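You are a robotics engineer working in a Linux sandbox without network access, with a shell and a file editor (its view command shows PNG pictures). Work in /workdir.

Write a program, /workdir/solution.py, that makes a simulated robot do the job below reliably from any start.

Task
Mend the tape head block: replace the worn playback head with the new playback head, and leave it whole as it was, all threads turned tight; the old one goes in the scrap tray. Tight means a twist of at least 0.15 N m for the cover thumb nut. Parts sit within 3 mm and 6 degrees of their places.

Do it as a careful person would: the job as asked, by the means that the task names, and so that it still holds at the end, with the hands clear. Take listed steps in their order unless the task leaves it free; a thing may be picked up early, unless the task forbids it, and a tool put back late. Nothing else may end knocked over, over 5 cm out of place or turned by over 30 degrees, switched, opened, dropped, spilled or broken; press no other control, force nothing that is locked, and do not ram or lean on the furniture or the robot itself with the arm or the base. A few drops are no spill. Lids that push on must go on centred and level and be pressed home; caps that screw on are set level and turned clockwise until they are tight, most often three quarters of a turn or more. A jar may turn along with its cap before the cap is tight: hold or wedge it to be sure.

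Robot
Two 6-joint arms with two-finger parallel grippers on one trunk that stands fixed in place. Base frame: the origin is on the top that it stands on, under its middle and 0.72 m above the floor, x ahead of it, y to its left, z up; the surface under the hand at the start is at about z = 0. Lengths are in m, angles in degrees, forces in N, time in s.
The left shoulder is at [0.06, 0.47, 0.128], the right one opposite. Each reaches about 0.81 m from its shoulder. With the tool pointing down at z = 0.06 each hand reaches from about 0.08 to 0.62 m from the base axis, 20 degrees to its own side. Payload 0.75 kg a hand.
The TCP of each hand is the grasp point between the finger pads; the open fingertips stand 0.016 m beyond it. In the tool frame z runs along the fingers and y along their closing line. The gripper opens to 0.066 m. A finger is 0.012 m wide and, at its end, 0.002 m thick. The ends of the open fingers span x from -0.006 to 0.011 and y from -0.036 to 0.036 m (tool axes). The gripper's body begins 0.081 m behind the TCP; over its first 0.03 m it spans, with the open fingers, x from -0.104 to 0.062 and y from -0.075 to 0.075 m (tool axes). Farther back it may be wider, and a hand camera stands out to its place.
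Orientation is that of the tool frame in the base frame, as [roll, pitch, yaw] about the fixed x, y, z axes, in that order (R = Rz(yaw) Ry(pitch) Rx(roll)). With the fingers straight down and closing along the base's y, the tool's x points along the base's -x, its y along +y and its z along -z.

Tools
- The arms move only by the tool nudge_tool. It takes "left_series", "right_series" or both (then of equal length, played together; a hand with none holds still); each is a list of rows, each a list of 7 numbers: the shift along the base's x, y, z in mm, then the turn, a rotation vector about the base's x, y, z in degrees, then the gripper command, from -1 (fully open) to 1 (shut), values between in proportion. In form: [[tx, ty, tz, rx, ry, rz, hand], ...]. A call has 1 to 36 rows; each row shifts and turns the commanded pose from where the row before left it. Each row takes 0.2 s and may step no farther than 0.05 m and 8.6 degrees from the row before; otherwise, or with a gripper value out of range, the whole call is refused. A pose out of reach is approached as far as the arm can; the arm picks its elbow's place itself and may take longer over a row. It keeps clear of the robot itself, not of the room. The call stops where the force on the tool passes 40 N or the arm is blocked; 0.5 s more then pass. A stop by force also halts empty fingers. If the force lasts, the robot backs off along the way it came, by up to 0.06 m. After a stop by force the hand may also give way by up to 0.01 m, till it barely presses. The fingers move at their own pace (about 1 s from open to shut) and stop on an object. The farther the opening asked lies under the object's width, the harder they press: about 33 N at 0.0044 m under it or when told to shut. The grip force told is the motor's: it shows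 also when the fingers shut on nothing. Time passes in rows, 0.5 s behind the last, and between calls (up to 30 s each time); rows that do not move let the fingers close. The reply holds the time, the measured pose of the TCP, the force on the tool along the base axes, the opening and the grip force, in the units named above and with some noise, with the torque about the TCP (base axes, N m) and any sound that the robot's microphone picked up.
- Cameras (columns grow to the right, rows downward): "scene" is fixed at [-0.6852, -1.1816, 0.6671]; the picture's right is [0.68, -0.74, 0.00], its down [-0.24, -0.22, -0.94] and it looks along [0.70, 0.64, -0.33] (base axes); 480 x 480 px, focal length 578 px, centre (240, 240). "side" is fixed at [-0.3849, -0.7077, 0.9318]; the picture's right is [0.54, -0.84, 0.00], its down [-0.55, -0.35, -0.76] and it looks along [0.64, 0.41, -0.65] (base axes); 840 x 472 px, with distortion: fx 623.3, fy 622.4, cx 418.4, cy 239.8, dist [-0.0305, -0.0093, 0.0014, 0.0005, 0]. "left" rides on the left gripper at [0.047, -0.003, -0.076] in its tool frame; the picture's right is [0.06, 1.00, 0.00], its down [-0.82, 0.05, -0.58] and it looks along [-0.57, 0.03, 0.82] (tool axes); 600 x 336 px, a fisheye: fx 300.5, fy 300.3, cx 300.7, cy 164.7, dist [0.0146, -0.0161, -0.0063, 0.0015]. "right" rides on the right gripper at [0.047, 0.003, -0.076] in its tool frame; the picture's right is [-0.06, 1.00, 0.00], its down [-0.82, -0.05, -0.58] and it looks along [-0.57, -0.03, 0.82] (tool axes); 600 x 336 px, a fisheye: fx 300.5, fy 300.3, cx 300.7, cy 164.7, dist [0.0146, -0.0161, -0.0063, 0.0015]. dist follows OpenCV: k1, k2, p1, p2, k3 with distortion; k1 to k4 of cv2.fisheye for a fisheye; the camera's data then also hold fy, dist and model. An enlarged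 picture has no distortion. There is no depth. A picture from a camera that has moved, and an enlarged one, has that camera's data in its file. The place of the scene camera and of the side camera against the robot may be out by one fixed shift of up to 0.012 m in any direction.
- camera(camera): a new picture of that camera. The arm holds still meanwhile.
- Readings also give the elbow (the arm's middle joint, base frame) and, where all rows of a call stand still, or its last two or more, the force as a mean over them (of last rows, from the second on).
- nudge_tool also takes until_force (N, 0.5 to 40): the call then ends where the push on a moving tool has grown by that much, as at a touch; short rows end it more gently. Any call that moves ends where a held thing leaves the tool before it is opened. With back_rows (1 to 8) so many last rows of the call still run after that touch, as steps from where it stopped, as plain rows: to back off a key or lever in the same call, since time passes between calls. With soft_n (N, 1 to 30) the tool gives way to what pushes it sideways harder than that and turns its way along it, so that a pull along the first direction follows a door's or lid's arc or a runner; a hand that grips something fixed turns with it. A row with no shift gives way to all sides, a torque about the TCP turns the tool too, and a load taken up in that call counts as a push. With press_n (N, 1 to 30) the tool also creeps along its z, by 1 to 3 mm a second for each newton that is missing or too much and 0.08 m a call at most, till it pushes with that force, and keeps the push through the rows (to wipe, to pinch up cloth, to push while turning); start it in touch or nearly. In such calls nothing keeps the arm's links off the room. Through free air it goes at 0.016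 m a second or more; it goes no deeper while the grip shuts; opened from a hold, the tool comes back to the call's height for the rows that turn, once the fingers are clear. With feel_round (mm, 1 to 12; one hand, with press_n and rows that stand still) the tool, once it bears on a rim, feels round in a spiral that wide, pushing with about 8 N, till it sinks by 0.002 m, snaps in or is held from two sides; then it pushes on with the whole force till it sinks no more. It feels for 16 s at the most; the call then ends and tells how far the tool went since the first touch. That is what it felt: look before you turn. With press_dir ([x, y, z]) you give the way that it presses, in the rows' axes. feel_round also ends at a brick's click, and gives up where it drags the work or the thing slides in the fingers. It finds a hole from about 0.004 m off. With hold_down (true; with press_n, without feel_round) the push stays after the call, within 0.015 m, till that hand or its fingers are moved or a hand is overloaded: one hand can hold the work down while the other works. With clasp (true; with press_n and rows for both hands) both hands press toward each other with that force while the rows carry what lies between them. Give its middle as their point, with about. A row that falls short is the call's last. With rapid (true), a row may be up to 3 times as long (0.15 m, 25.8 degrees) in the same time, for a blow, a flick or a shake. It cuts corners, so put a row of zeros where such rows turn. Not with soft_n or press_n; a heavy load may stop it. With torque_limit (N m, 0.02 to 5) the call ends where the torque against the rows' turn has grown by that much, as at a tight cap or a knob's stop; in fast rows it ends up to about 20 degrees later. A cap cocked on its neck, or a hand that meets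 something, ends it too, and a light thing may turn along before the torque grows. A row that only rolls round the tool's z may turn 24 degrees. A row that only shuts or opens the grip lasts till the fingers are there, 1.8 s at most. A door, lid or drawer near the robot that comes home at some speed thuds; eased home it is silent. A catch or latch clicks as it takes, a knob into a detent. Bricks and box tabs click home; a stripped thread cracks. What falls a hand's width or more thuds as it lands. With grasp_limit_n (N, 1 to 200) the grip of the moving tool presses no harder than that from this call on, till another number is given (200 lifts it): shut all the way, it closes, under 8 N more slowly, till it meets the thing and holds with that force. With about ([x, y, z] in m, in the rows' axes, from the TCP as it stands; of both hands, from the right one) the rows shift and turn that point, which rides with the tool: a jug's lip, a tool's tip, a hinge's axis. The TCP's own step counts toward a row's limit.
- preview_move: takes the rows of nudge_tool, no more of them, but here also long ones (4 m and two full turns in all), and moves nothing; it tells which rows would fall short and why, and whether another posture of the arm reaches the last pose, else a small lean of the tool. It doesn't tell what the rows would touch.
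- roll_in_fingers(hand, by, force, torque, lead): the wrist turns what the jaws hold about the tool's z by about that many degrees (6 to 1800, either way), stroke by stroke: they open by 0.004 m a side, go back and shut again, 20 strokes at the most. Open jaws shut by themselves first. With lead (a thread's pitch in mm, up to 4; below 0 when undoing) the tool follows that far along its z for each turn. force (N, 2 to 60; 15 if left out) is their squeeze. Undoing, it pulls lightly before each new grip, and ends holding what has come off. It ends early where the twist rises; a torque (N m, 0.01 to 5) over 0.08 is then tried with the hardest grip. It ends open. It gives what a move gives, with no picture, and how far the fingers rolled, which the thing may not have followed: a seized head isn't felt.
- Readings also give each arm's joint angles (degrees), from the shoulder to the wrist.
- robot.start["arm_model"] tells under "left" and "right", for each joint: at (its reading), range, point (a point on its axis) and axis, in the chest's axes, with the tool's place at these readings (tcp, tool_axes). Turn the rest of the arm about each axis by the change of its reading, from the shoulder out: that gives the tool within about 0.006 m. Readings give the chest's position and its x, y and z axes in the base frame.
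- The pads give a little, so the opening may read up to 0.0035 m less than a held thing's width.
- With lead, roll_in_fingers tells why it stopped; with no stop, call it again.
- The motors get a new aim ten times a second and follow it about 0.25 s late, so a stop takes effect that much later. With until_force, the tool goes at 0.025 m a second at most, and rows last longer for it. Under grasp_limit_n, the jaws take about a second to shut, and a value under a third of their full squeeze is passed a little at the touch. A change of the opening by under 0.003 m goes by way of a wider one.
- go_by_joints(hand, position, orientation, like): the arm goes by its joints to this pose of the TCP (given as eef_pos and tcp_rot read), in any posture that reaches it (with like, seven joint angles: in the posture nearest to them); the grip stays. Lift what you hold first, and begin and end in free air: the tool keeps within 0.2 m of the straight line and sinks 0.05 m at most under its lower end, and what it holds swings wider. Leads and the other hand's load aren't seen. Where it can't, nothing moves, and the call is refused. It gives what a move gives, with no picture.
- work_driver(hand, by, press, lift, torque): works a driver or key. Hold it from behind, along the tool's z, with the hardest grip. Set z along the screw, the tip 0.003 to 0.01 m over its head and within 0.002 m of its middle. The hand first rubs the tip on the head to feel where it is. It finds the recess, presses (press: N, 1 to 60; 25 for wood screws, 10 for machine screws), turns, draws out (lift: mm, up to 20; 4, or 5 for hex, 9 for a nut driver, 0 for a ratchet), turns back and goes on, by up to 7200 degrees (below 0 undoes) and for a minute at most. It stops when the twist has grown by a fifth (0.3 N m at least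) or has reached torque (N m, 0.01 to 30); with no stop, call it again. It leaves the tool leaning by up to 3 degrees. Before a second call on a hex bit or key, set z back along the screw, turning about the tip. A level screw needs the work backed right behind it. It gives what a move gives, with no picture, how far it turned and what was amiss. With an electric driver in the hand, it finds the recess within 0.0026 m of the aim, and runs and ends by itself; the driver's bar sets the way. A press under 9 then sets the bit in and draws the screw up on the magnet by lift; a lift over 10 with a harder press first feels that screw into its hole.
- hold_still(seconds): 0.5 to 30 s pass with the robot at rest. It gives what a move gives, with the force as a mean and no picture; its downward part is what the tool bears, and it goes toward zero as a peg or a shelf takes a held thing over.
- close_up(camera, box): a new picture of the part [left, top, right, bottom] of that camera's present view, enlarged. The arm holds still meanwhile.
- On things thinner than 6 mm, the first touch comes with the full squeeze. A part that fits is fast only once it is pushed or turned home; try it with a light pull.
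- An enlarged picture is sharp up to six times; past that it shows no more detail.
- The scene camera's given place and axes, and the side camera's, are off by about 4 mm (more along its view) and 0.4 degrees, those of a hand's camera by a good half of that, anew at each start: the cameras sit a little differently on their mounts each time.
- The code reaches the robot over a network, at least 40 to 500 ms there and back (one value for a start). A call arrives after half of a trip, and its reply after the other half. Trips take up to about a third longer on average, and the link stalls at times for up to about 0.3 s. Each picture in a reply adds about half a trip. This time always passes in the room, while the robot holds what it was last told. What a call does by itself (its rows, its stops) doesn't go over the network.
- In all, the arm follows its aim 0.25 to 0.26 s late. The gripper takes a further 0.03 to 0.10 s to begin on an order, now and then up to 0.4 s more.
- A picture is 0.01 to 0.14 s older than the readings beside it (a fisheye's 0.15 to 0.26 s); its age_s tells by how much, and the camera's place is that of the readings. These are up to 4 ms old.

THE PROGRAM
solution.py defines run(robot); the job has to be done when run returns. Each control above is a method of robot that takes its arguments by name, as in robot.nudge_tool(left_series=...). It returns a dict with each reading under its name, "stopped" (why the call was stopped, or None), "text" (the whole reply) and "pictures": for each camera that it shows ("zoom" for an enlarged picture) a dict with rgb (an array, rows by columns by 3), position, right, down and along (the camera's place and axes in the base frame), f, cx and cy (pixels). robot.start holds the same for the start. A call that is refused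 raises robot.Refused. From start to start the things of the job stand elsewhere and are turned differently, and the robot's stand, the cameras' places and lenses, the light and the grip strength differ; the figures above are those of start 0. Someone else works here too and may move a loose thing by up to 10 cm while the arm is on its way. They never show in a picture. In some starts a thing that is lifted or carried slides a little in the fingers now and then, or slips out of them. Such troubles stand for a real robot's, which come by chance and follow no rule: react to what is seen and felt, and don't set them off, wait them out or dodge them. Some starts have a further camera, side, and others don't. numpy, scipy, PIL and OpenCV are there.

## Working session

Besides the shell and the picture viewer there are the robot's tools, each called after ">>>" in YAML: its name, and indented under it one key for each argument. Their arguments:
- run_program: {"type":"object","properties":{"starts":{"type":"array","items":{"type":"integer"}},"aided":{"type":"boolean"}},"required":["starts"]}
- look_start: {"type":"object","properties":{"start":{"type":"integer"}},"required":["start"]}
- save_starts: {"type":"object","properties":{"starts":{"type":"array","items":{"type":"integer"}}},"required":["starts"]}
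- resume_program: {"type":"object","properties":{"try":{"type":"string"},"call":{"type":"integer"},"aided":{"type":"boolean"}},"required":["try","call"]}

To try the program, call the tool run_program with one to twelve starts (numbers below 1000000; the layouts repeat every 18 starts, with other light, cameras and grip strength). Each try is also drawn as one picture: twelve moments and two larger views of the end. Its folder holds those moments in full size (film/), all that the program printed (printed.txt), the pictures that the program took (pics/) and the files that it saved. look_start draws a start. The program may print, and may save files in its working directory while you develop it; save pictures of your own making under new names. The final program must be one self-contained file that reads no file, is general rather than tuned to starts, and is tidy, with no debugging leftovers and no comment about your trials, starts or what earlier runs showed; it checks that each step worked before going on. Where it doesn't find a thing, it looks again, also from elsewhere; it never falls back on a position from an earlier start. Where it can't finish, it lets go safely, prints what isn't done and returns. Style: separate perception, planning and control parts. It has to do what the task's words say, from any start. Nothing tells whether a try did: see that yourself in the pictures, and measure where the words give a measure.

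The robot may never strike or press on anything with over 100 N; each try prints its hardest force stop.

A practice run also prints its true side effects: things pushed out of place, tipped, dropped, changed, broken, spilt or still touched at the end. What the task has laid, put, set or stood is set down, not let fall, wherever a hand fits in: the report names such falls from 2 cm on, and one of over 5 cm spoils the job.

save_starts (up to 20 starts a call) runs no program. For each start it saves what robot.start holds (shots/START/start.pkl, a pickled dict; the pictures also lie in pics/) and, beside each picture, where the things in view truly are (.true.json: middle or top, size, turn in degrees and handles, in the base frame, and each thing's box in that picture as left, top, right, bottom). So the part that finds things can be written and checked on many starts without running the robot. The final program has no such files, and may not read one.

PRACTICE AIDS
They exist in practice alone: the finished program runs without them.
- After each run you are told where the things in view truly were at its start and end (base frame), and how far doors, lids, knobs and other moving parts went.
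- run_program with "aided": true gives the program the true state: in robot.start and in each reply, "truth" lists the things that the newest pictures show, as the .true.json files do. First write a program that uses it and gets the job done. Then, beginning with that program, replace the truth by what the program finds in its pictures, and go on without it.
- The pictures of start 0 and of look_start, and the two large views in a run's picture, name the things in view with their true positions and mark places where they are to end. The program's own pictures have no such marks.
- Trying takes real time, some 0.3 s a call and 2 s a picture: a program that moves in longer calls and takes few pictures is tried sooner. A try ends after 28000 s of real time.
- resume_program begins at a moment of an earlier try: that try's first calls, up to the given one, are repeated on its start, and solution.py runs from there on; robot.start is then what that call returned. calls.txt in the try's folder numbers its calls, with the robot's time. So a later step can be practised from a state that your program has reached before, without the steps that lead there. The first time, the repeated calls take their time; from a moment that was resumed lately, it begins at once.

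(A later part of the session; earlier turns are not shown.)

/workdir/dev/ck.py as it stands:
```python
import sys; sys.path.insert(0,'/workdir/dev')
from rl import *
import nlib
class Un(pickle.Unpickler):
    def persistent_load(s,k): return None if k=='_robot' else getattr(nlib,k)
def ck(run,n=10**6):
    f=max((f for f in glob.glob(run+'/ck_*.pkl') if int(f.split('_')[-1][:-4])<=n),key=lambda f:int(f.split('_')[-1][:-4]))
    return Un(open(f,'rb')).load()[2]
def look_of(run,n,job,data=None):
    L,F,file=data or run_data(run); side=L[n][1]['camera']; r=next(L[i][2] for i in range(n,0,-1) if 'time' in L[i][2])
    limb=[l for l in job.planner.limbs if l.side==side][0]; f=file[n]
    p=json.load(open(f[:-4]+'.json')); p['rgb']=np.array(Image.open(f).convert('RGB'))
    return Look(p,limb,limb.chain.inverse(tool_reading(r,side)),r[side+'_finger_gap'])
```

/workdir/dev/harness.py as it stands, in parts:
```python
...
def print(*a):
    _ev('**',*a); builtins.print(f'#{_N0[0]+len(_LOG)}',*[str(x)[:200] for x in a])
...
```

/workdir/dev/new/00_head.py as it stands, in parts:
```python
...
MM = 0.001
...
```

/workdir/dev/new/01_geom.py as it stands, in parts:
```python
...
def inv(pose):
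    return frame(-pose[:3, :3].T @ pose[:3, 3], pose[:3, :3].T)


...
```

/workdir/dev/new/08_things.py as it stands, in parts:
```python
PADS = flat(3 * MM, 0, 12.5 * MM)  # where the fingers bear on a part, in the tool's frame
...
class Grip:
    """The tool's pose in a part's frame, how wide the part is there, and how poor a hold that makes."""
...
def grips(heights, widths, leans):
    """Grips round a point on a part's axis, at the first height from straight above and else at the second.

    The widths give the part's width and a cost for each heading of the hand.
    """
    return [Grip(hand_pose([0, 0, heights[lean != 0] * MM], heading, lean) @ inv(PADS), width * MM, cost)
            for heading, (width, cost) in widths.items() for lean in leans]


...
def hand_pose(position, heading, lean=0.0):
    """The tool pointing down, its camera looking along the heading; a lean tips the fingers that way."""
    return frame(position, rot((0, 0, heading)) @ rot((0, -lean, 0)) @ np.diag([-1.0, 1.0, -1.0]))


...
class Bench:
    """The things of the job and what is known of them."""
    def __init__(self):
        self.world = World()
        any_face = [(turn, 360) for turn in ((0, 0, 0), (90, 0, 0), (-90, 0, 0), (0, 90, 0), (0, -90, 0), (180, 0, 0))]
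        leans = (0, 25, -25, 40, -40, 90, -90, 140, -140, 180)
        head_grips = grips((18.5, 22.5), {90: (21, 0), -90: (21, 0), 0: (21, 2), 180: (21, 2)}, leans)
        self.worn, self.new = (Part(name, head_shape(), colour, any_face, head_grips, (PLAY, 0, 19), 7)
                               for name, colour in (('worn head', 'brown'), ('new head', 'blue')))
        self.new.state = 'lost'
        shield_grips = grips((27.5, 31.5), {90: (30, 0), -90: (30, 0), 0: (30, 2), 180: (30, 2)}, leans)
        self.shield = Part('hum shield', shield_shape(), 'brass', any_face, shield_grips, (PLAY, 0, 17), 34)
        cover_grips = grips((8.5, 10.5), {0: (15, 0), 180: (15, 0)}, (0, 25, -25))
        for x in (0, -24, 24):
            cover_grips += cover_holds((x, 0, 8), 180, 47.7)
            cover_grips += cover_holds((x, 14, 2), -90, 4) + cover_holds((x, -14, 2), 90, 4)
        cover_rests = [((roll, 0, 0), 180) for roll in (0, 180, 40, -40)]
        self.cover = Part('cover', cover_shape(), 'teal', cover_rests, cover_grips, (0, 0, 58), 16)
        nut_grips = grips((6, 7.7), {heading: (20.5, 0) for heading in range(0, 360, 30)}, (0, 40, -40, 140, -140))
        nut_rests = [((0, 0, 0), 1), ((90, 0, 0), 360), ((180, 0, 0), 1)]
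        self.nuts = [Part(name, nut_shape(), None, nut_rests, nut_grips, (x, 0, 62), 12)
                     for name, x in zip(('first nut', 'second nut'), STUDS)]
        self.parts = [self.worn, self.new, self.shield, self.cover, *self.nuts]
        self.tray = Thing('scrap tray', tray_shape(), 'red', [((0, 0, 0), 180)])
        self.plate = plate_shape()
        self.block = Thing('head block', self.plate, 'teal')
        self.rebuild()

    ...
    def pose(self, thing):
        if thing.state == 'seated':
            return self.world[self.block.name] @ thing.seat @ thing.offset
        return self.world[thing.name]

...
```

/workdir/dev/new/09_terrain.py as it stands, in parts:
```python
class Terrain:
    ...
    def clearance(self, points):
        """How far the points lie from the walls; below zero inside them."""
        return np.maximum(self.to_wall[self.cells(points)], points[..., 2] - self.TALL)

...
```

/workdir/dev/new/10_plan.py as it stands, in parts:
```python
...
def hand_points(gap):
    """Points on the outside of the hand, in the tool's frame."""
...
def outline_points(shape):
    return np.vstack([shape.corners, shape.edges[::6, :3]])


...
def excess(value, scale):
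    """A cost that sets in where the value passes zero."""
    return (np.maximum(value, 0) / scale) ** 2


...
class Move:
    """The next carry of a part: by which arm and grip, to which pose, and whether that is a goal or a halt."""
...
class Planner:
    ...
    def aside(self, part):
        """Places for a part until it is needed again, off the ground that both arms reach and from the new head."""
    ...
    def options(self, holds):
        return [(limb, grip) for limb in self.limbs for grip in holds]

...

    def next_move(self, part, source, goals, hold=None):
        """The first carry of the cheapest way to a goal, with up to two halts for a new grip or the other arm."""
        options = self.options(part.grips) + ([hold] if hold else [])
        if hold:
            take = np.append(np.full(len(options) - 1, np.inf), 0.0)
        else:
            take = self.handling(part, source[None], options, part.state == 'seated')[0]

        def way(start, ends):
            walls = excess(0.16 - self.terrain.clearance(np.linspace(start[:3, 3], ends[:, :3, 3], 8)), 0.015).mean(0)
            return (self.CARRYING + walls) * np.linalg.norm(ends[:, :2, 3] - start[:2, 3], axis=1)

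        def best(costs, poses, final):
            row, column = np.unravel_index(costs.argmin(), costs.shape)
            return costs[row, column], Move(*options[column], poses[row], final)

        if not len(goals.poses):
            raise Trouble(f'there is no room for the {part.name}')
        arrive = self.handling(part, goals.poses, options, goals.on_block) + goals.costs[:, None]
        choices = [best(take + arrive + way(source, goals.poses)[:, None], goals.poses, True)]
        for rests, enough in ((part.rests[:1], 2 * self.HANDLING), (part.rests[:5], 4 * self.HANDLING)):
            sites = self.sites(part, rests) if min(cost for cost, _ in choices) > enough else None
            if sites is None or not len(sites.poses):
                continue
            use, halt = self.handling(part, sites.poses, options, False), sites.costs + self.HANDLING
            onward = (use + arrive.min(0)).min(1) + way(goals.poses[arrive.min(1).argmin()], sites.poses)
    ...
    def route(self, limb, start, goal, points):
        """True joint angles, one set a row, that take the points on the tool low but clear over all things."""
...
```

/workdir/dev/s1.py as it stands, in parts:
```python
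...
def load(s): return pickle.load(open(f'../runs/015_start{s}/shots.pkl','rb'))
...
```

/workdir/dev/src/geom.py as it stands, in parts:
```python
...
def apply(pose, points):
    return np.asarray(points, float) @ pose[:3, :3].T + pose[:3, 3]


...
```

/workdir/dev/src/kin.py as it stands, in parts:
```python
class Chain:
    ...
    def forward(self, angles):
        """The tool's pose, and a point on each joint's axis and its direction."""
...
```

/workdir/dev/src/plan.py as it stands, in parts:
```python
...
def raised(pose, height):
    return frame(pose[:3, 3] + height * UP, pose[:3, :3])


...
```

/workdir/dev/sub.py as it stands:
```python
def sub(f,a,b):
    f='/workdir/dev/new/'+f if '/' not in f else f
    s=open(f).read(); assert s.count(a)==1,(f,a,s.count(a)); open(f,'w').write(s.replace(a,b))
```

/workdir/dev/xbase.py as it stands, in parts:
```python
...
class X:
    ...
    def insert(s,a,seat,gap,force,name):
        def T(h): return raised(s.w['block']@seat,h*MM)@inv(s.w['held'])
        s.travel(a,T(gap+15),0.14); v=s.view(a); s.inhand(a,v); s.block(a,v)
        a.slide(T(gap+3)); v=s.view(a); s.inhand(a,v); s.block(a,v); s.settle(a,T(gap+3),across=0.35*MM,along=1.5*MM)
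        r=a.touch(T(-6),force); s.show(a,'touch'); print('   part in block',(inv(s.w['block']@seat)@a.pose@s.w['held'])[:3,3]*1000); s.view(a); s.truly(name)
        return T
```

```bash
cd /workdir; cp -r dev/new dev/new_033; cat > /tmp/e5.py <<'P'
import sys; sys.path.insert(0,'/workdir/dev')
from sub import sub
sub('10_plan.py','''        def way(start, ends):
            walls = excess(0.16 - self.terrain.clearance(np.linspace(start[:3, 3], ends[:, :3, 3], 8)), 0.015).mean(0)
            return (self.CARRYING + walls) * np.linalg.norm(ends[:, :2, 3] - start[:2, 3], axis=1)

        def best(costs, poses, final):
            row, column = np.unravel_index(costs.argmin(), costs.shape)
            return costs[row, column], Move(*options[column], poses[row], final)

''','''        def way(start, ends):
            return self.CARRYING * np.linalg.norm(ends[:, :2, 3] - start[:2, 3], axis=1)

        def best(costs, poses, final):
            """A route's risk counts against the same arm's moves that end nearby, till those are tried themselves."""
            risks, tried = np.zeros(costs.shape), {}
            index = np.unravel_index(costs.argmin(), costs.shape)
            while index not in tried and len(tried) < 12 and np.isfinite(costs[index]):
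                move = Move(*options[index[1]], poses[index[0]], final)
                risk = self.risk(part, source, move)
                tried[index] = (costs[index] + risk, costs[index], move)
                alike = np.outer(np.exp(-(way(move.pose, poses) / 0.6) ** 2), [arm is move.limb for arm, _ in options])
                risks = np.maximum(risks, risk * alike)
                index = np.unravel_index((costs + risks).argmin(), costs.shape)
            return min(tried.values(), key=lambda choice: choice[0])[1:] if tried else (np.inf, None)

''')
sub('10_plan.py','''    def next_move(self''','''    def risk(self, part, source, move):
        """The cost of a carry's route; the higher it leads, the worse a slip would be."""
        points = np.vstack([hand_points(move.grip.width), apply(inv(move.grip.pose), outline_points(part.shape))])
        track = self.route(move.limb, *(raised(pose, 0.03) @ move.grip.pose for pose in (source, move.pose)), points)
        return sum(0.03 + excess(move.limb.chain.forward(angles)[2, 3] - 0.12, 0.1) for angles in track)

    def next_move(self''')
sub('08_things.py','''    """Grips round a point on a part's axis, at the first height from straight above and else at the second.

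    The widths give the part's width and a cost for each heading of the hand.
    """
    return [Grip(hand_pose([0, 0, heights[lean != 0] * MM], heading, lean) @ inv(PADS), width * MM, cost)
            for heading, (width, cost) in widths.items() for lean in leans]
''','''    """Grips round a point on a part's axis, at three heights: from straight above, aslant, and from side or foot.

    The widths give the part's width and a cost for each heading of the hand.
    """
    return [Grip(hand_pose([0, 0, heights[np.digitize(abs(lean), (1, 90))] * MM], heading, lean) @ inv(PADS),
                 width * MM, cost) for heading, (width, cost) in widths.items() for lean in leans]
''')
sub('08_things.py','grips((18.5, 22.5),','grips((18.5, 22.5, 16),')
sub('08_things.py','grips((27.5, 31.5),','grips((27.5, 31.5, 19.5),')
sub('08_things.py','''        nut_grips = grips((6, 7.7), {heading: (20.5, 0) for heading in range(0, 360, 30)}, (0, 40, -40, 140, -140))
''','''        nut_grips = grips((6, 7.7, 7.7), dict.fromkeys(range(0, 360, 30), (20.5, 0)), (0, 40, -40, 140, -140))
        nut_grips += grips((6, 7.7, 9.7), dict.fromkeys((90, -90), (20.5, 0)), (90, -90))
''')
P
python /tmp/e5.py; cat > /tmp/t10.py <<'P'
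import sys; sys.path.insert(0,'/workdir/dev')
from ck import *
def fresh(job):
    for a,c in zip(job.bench.parts,Bench().parts): a.shape,a.rests,a.grips=c.shape,c.rests,c.grips
    return job
for run in sorted(glob.glob('/workdir/runs/031_*')+glob.glob('/workdir/runs/033_*')):
    out=[]
    for f in sorted(glob.glob(run+'/ck_*.pkl'),key=lambda f:int(f.split('_')[-1][:-4])):
        n,name,job=Un(open(f,'rb')).load()
        if not name.startswith('take off'): continue
        b=fresh(job).bench; P=job.planner; p=[p for p in b.parts if name.endswith(p.name)][0]
        t=time.time(); m=P.next_move(p,b.pose(p),P.aside(p))
        out.append(f"{p.name[:5]} {m.limb.side[0]}{'' if m.final else '!'} {m.pose[0,3]*1000:.0f},{m.pose[1,3]*1000:.0f} r{P.risk(p,b.pose(p),m):.1f} {time.time()-t:.0f}s")
    print(run[14:],' | '.join(out))
P
python /tmp/t10.py
```

```text
031_start198 first l 156,208 r0.2 4s | secon r 264,-188 r0.2 4s | cover r 408,-188 r0.3 1s | hum s r 372,-296 r0.3 2s
031_start199 first r 336,-152 r0.2 3s | secon l 300,244 r0.2 3s | cover l 552,352 r0.4 1s | hum s l 228,280 r0.3 2s
031_start201 first r 408,-116 r0.2 4s | secon r 120,-224 r0.2 4s | cover r 300,-512 r0.4 1s | hum s r 156,-296 r0.3 2s
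031_start203 first l 120,208 r0.2 3s | secon r 228,-224 r0.2 4s | cover r 120,-224 r0.3 1s | hum s r 120,-224 r0.3 2s
031_start205 first r 192,-188 r0.2 4s | secon r 192,-296 r0.3 4s | cover r 300,-476 r0.7 1s | hum s r 84,-188 r0.4 2s
031_start206 first l 120,244 r0.2 3s | secon r 300,-260 r0.2 3s | cover r 408,-80 r0.3 1s | hum s r 264,-404 r0.4 1s
031_start207 first r 300,-188 r0.2 2s | secon l 264,280 r0.4 3s | cover r 156,-224 r0.3 1s | hum s l 156,280 r0.4 1s
031_start209 first l 300,172 r0.2 3s | secon r 228,-332 r0.4 3s | cover l 408,136 r0.3 1s | hum s r 228,-332 r0.9 2s
031_start211 first r 300,-188 r0.2 4s | secon r 264,-260 r0.2 4s | cover r 408,-116 r0.3 1s | hum s r 264,-512 r0.7 2s
031_start213 first l 372,136 r0.2 3s | secon r 120,-224 r0.2 3s | cover l 444,208 r0.4 1s
031_start214 first l 156,208 r0.2 4s | secon r 156,-224 r0.2 4s | cover l 480,208 r0.3 1s | hum s r 228,-332 r0.4 3s
031_start215 first l 300,172 r0.2 2s | secon r 336,-188 r0.2 2s | cover r 192,-224 r0.4 1s | hum s r 264,-188 r0.2 1s
033_start216 first l 156,208 r0.2 4s | secon r 264,-188 r0.2 4s | cover r 408,-188 r0.3 1s | hum s r 372,-332 r0.4 2s
033_start217 first r 336,-152 r0.2 3s | secon l 264,208 r0.2 3s | cover l 552,352 r0.4 1s
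033_start218 first r 336,-152 r0.2 3s | secon r 300,-260 r0.2 3s | cover r 444,-152 r0.3 1s | hum s r 372,-80 r0.3 2s
033_start220 first r 156,-260 r0.3 4s | secon r 228,-296 r0.2 3s | cover r 300,-476 r0.4 1s | hum s r 444,-188 r0.5 2s
033_start222 first l 372,136 r0.2 3s | secon r 120,-224 r0.2 3s | cover l 444,136 r0.5 1s | hum s r 264,-152 r0.3 2s
033_start224 first l 372,136 r0.3 3s | secon r 300,-260 r0.2 3s | cover r 408,-80 r0.3 1s | hum s r 264,-404 r0.4 1s
033_start226 first l 120,208 r0.2 3s | secon r 120,-224 r0.2 4s | cover l 480,208 r0.4 2s | hum s r 408,-116 r0.3 2s
033_start227 first l 300,172 r0.2 3s | secon r 228,-332 r0.4 3s
033_start230 first r 408,-116 r0.3 3s | secon r 264,-512 r0.5 4s | cover r 408,-152 r0.4 1s
033_start231 first l 372,136 r0.2 3s | secon r 120,-224 r0.2 3s | cover l 444,208 r0.4 2s | hum s r 120,-296 r0.6 2s
```

```bash
cd /workdir; ls; ls dev dev/new; wc -l dev/new/*.py; cat dev/build.sh; ls runs | tail -20
```

```text
dev
events.txt
pics
runs
shots
solution.py
start0
dev:
a1.py
a2.py
body.py
body2.py
build.sh
bundle.py
ck.py
crop.py
errdata.pkl
ev.sh
f1.py
harness.py
j1.py
j2.py
k1.py
k2.py
k3.py
k4.py
k5.py
l1.py
lib.py
m.png
m1.py
m2.png
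m2.py
maps.py
maps2.py
mont.py
new
new_020
new_024
new_029
new_031
new_033
nlib.py
parts.txt
rl.py
s1.py
scene0.png
scene1.png
side0.png
side1.png
side2.png
slides.py
src
sub.py
sumrun.py
t1.py
t10.py
t11.py
t2.py
t3.py
t4.py
t5.py
t6.py
t7.py
t8.py
t9.py
tr.py
vf.py
vz.py
w013.pkl
xbase.py
xbuild.sh

dev/new:
00_head.py
01_geom.py
02_shape.py
03_models.py
04_view.py
05_fit.py
06_kin.py
07_world.py
08_things.py
09_terrain.py
10_plan.py
11_arm.py
12_hands.py
13_eyes.py
14_job.py
    23 dev/new/00_head.py
    80 dev/new/01_geom.py
   119 dev/new/02_shape.py
   102 dev/new/03_models.py
    79 dev/new/04_view.py
   201 dev/new/05_fit.py
    72 dev/new/06_kin.py
   147 dev/new/07_world.py
   147 dev/new/08_things.py
   111 dev/new/09_terrain.py
   310 dev/new/10_plan.py
   218 dev/new/11_arm.py
   100 dev/new/12_hands.py
   264 dev/new/13_eyes.py
   325 dev/new/14_job.py
  2298 total
#!/bin/bash
# build.sh [dev]: concatenates dev/new into solution.py; with dev, appends the logging harness
cd /workdir; python - "$@" <<'P'
import glob,sys,os
parts=[open(f).read().strip('\n') for f in sorted(glob.glob('dev/new/*.py'))]
text='\n\n\n'.join(parts)+'\n'
if len(sys.argv)>1: text+='\n\n'+open('dev/harness.py').read().replace('DROPS={}','DROPS='+os.environ.get('DROPS','{}')).replace("PATCH=''",'PATCH='+repr(os.environ.get('PATCH',''))).replace('RESUME=None','RESUME='+(repr(sys.argv[2]) if len(sys.argv)>2 else 'None')).replace('STEPS=None','STEPS='+(sys.argv[3] if len(sys.argv)>3 else 'None'))
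open('solution.py','w').write(text); print(len(text.splitlines()),'lines')
P
031_start203
031_start205
031_start206
031_start207
031_start209
031_start211
031_start213
031_start214
031_start215
032_start213
033_start216
033_start217
033_start218
033_start220
033_start222
033_start224
033_start226
033_start227
033_start230
033_start231
```

```bash
cd /workdir; cat dev/new/00_head.py dev/new/01_geom.py dev/new/02_shape.py dev/new/03_models.py
```

```text
"""Mends the tape head block: takes it apart, swaps the worn playback head for the new one and rebuilds it.

The hand cameras find every part by fitting a model of its edges. The same fits calibrate the soft arms as they work.
Lengths are in metres and angles in degrees; the outlines of the models are in millimetres.
"""
from contextlib import suppress
from dataclasses import dataclass

import cv2
import numpy as np
from scipy import ndimage
from scipy.spatial.transform import Rotation

MM = 0.001
UP = np.array([0.0, 0.0, 1.0])


class Trouble(Exception):
    """A step did not work out."""


class OutOfSight(Trouble):
    """No camera can be brought to a spot."""
# ======================================================================================================================
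# Geometry
# ======================================================================================================================

def unit(vector):
    vector = np.asarray(vector, float)
    return vector / np.maximum(np.linalg.norm(vector, axis=-1, keepdims=True), 1e-12)


def wrap(degrees):
    return (degrees + 180.0) % 360.0 - 180.0


def rot(vector):
    """The rotation matrix of a rotation vector in degrees."""
    return cv2.Rodrigues(np.radians(np.asarray(vector, float)))[0]


def frame(position=(0, 0, 0), axes=None):
    pose = np.eye(4)
    pose[:3, 3] = position
    if axes is not None:
        pose[:3, :3] = axes
    return pose


def flat(x, y, z=0.0, yaw=0.0):
    """A level frame."""
    return frame((x, y, z), rot((0, 0, yaw)))


def inv(pose):
    return frame(-pose[:3, :3].T @ pose[:3, 3], pose[:3, :3].T)


def apply(pose, points):
    return np.asarray(points, float) @ pose[:3, :3].T + pose[:3, 3]


def raised(pose, height):
    return flat(0, 0, height) @ pose


def drawn_back(tool, distance):
    """The tool's pose moved back along its fingers."""
    return tool @ flat(0, 0, -distance)


def twist(step):
    """The frame displaced by a step (shift in m, turn in radians)."""
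    return frame(step[:3], rot(np.degrees(step[3:])))


def untwist(pose):
    return np.concatenate([pose[:3, 3], Rotation.from_matrix(pose[:3, :3]).as_rotvec()])


def apart(pose, other):
    """The distance and the angle between two poses."""
    step = untwist(inv(pose) @ other)
    return np.linalg.norm(step[:3]), np.degrees(np.linalg.norm(step[3:]))


def adjoint(pose):
    """Carries a small step from the pose's own frame into its parent frame."""
    matrix = np.zeros((6, 6))
    matrix[:3, :3] = matrix[3:, 3:] = pose[:3, :3]
    matrix[:3, 3:] = np.cross(pose[:3, 3], pose[:3, :3].T).T
    return matrix


def spread(shift_mm, turn_deg, axes=None):
    """The covariance of a step with these standard deviations, along the axes of a frame if one is given."""
    sigma = np.concatenate([np.broadcast_to(shift_mm, 3) * MM, np.radians(np.broadcast_to(turn_deg, 3))])
    carry = np.eye(6) if axes is None else adjoint(axes)
    return carry @ np.diag(sigma ** 2) @ carry.T


def plane_grid(xs, ys, z):
    return np.stack(np.broadcast_arrays(xs[:, None], ys[None], z), -1)
# ======================================================================================================================
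# Perception: models of the things
# ======================================================================================================================

class Shape:
    """A rigid thing as convex solids, which hide what is behind them, with points on its edges and coloured faces."""

    def __init__(self, spacing=2.0):
        self.spacing = spacing * MM
        self.solids = []
        self.edges = np.zeros((0, 14))  # point, tangent, two face normals, whether the surface is smooth, weight
        self.paint = np.zeros((0, 7))  # point, normal, area

    @property
    def corners(self):
        return np.vstack([corners for *_, corners in self.solids])

    def _edge(self, a, b, normal_a, normal_b, smooth, weight):
        if weight > 0:
            length = np.linalg.norm(b - a)
            count = max(1, round(length / self.spacing))
            rest = [*(b - a) / length, *normal_a, *normal_b, smooth, weight * min(1.0, 1.5 * length / self.spacing)]
            points = a + np.outer((np.arange(count) + 0.5) / count, b - a)
            self.edges = np.vstack([self.edges, np.hstack([points, np.tile(rest, (count, 1))])])

    def _face(self, corner, side_a, side_b):
        """Colours a parallelogram."""
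        shares = [(np.arange(count) + 0.5) / count
                  for count in (1 + int(np.linalg.norm(side) / (4 * self.spacing)) for side in (side_a, side_b))]
        points = corner + plane_grid(*shares, 0).reshape(-1, 3)[:, :2] @ [side_a, side_b]
        normal = np.cross(side_a, side_b)
        rest = [*unit(normal), np.linalg.norm(normal) / len(points)]
        self.paint = np.vstack([self.paint, np.hstack([points, np.tile(rest, (len(points), 1))])])

    def _solid(self, planes, offsets, corners):
        middle = (corners.min(0) + corners.max(0)) / 2
        self.solids.append((planes, offsets, middle, np.linalg.norm(corners - middle, axis=1).max(), corners))

    def prism(self, outline, bottom, top, weights=(1, 1, 1), painted=False):
        """Adds an upright prism; the weights tell how well its bottom, side and top edges show."""
        ring = np.asarray(outline, float) * MM
        along = np.roll(ring, -1, 0) - ring
        normals = unit(np.column_stack([along[:, 1], -along[:, 0], 0 * along[:, 0]]))
        low, high = at_height(ring, bottom * MM), at_height(ring, top * MM)
        for i, normal in enumerate(normals):
            j = (i + 1) % len(ring)
            self._edge(low[i], low[j], normal, -UP, False, weights[0])
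            self._edge(low[i], high[i], normal, normals[i - 1], normal @ normals[i - 1] > 0.85, weights[1])
            self._edge(high[i], high[j], normal, UP, False, weights[2])
            if painted:
                self._face(low[i], low[j] - low[i], high[i] - low[i])
        if painted:
            self._face(high.min(0), *np.diag(np.ptp(high, axis=0))[:2])
        offsets = np.concatenate([np.sum(normals * low, 1), [top * MM, -bottom * MM]])
        self._solid(np.vstack([normals, UP, -UP]), offsets, np.vstack([low, high]))
        return self

    def mark(self, points, normal=UP, weight=1.0, closed=True):
        """Adds a line drawn on a face."""
        points = np.asarray(points, float) * MM
        for i in range(len(points) - (not closed)):
            self._edge(points[i], points[(i + 1) % len(points)], normal, normal, False, weight)
        return self

    def add(self, other, pose, painted=False):
        """Adds another shape at a pose."""
        def carried(rows, vectors):
            turned = [rows[:, k:k + 3] @ pose[:3, :3].T for k in range(3, 3 + 3 * vectors, 3)]
            return np.hstack([apply(pose, rows[:, :3]), *turned, rows[:, 3 + 3 * vectors:]])
        self.edges = np.vstack([self.edges, carried(other.edges, 3)])
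        if painted:
            self.paint = np.vstack([self.paint, carried(other.paint, 1)])
        for planes, offsets, _, _, corners in other.solids:
            planes = planes @ pose[:3, :3].T
            self._solid(planes, offsets + planes @ pose[:3, 3], apply(pose, corners))
        return self

    def hides(self, eye, points, margin=-0.15 * MM):
        """Which of the points the solids, grown by a margin, hide from the eye."""
        hidden = np.zeros(len(points), bool)
        rays = points - eye
        directions = unit(rays)
        for planes, offsets, middle, radius, _ in self.solids:
            miss = np.sum((middle - eye) ** 2) - (directions @ (middle - eye)) ** 2
            near = np.flatnonzero((miss < (radius + abs(margin)) ** 2) & ~hidden)
            if len(near):
                rate = rays[near] @ planes.T
                rate[np.abs(rate) < 1e-12] = 1e-12
                crossing = (offsets + margin - planes @ eye) / rate
                enter = np.where(rate < 0, crossing, 0).max(1)
                leave = np.where(rate > 0, crossing, 1).min(1)
                hidden[near[enter < np.minimum(leave, 1)]] = True
        return hidden

    def edges_seen_from(self, eye):
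        """The edge points that the shape itself leaves in view of the eye."""
        sight = unit(eye - self.edges[:, :3])
        a, b = np.sum(self.edges[:, 6:9] * sight, 1), np.sum(self.edges[:, 9:12] * sight, 1)
        edges = self.edges[np.where(self.edges[:, 12] > 0, (a > 0) != (b > 0), np.maximum(a, b) > 0.03)]
        return edges[~self.hides(eye, edges[:, :3])]

    def paint_seen_from(self, eye):
        """The coloured points in view of the eye, and the area that each of them shows to it."""
        areas = self.paint[:, 6] * np.sum(self.paint[:, 3:6] * unit(eye - self.paint[:, :3]), 1)
        shown = (areas > 0) & ~self.hides(eye, self.paint[:, :3])
        return self.paint[shown, :3], areas[shown]


def rectangle(length, width, x=0.0, y=0.0):
    return np.array([[-1, -1], [1, -1], [1, 1], [-1, 1]]) * [length / 2, width / 2] + [x, y]


def circle(diameter, x=0.0, y=0.0, sides=24):
    angles = np.arange(sides) * 2 * np.pi / sides
    return np.column_stack([np.cos(angles), np.sin(angles)]) * diameter / 2 * (1 + 3.3 / sides ** 2) + [x, y]


def at_height(outline, z):
    return np.column_stack([outline, np.full(len(outline), z)])
STUDS = (-88.0, 88.0)
PLAY = 48.0
THREAD = 6 * MM  # how far a nut rises before it is free of its stud's thread


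def head_shape():
    """A tape head standing on its plug, its curved face toward -y."""
    def outline(half):
        radius = (half ** 2 + 4.8 ** 2) / (2 * 4.8)
        angles = np.linspace(-1, 1, 9) * np.arcsin(half / radius)
        face = np.column_stack([radius * np.sin(angles), radius * (1 - np.cos(angles)) - half])
        return np.vstack([face, [[half, half], [-half, half]]])
    shape = Shape(1.5).prism(rectangle(12, 12), 0.7, 7, (0.5, 0.7, 0)).prism(outline(10.7), 7, 29, (0.7, 0.7, 0))
    return shape.prism(outline(10.85), 29, 31.9, (1, 0.7, 1), painted=True)


def plate_shape():
    """The head block without the parts that come off, its tape guides toward -y."""
    shape = Shape(2.5).prism(rectangle(209.2, 119.1), 4.3, 15.8, (0.5, 0.5, 1))
    for side in (-1, 1):
        for y in (-51.2, 51.2):
            shape.mark(at_height(circle(5.2, side * 96.3, y, 12), 17.2))
        shape.prism(circle(16, side * 80, -41), 17, 41.3, (0, 0, 0))
        shape.prism(circle(20, side * 80, -41), 41.3, 43.3, (0, 0, 1))
        shape.mark(at_height(circle(8.45, side * 80, -41, 12), 43.3))
    for x in STUDS:
        shape.prism(circle(13.5, x, 0), 17, 58, (0, 0.5, 0.7)).prism(circle(6, x, 0, 12), 58, 73.3, (0, 0.3, 0.3))
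    for x in (-PLAY, 0, PLAY):
        shape.prism(rectangle(24.1, 24.1, x), 17, 26.3, (1, 0.7, 0.5))
        shape.mark(at_height(rectangle(13.8, 13.8, x), 26.3), weight=0.3)
    for x in (-PLAY, 0):
        shape.add(head_shape(), flat(x * MM, 0, 19 * MM))
    return shape


def cover_shape():
    shape = Shape(2.5).prism(rectangle(200, 47.7), 0.4, 4, painted=True)
    for x in STUDS:
        shape.mark(at_height(circle(7.5, x, 0, 16), 4))
    return shape.prism(rectangle(55, 14.6), 4, 17.8, (0.5, 0.5, 0.7))


def cover_rocked(side):
    """The move of the cover, as it lies on its handle, by which its long edge on that side goes down to the table."""
    pivot = flat(0, side * 7.3 * MM, 17.8 * MM)
    return pivot @ frame(axes=rot((side * 40, 0, 0))) @ inv(pivot)


def cover_probes():
    """Points with weights, above zero on the cover's paint and below zero round it and on its handle."""
    paint = plane_grid(np.linspace(-95, 95, 12), np.array([-19.0, 19.0]), 4).reshape(-1, 3)
    ends = [plane_grid(np.array([-x, x]), np.array([-10.0, 10.0]), 4).reshape(-1, 3) for x in (95, 105)]
    handle = plane_grid(np.linspace(-22, 22, 4), np.array([-3.0, 3.0]), 17.8).reshape(-1, 3)
    groups = (np.vstack([paint, ends[0]]), np.vstack([paint * [1, 1.5, 1], ends[1], handle]))
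    return np.vstack([at_height(points * MM, sign / len(points)) for points, sign in zip(groups, (1, -1))])


def nut_shape():
    shape = Shape(1.5).prism(circle(13.4), 0.2, 4.3, (1, 0.7, 0)).prism(circle(20.8), 4.3, 15.1, (0.7, 0.7, 1))
    for z, normal in ((15.1, UP), (0.2, -UP)):
        shape.mark(at_height(circle(6.7, sides=12), z), normal)
    return shape


def shield_shape():
    """The hum shield, open below, its window toward -y."""
    shape = Shape(1.5).prism(rectangle(31.2, 31.2), 0.3, 39, (1, 0.7, 0.8), painted=True)
    shape.mark(at_height(rectangle(26, 26), 0.3), -UP)
    window = [(-12.6, -15.6, 12), (12.6, -15.6, 12), (12.6, -15.6, 35.4), (-12.6, -15.6, 35.4)]
    return shape.mark(window, np.array([0.0, -1.0, 0.0]))


def tray_shape():
    shape = Shape(2.5).prism(rectangle(124, 104), 0, 4, (0, 0, 0.5), painted=True)
    for side in (-1, 1):
        shape.prism(rectangle(3, 104, side * 63.5, 0), 0, 22, (0.5, 0, 0.8))
        shape.prism(rectangle(124, 3, 0, side * 53.5), 0, 22, (0.5, 0, 0.8))
    return shape


def finger_shape(gap):
    """The outline of the fingertips as the hand's camera sees it, in the tool's frame."""
    shape = Shape(1.5)
    for side in (-1, 1):
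        for line in ([(9.1, 0, 15.5), (-1.05, 0, 14.9), (-15.5, 3.9, -27.3)], [(9.1, 1.1, 15.5), (14.7, 13.3, -12.6)]):
            shape.mark((np.array(line) + [0, gap / MM / 2, 0]) * [1, side, 1], unit([0.57, 0, -0.82]), closed=False)
    return shape


FINGER_PIECES = (
    ((9.1, 0, 15.5), (-1.05, 0, 14.9), (9.1, 1.1, 15.5), (-27.5, 7.1, -62), (20, 25, -39), (21.5, 4.5, -44)),
    ((21.5, 4.5, -44), (27, 5, -50), (27.5, 70, -50), (-27.5, 7.1, -62), (-10, 70, -70), (25, 5, -66)),
)


def finger_points(gap, pieces=FINGER_PIECES, steps=8):
    """For each convex piece of the two fingers, points that fill it, in the tool's frame."""
    shares = np.linspace(0, 1, steps)[:, None, None, None]
    for side in (-1, 1):
        for piece in pieces:
            corners = (np.array(piece) * MM + [0, gap / 2, 0]) * [1, side, 1]
            yield (corners * shares + corners[:, None] * (1 - shares)).reshape(-1, 3)
```

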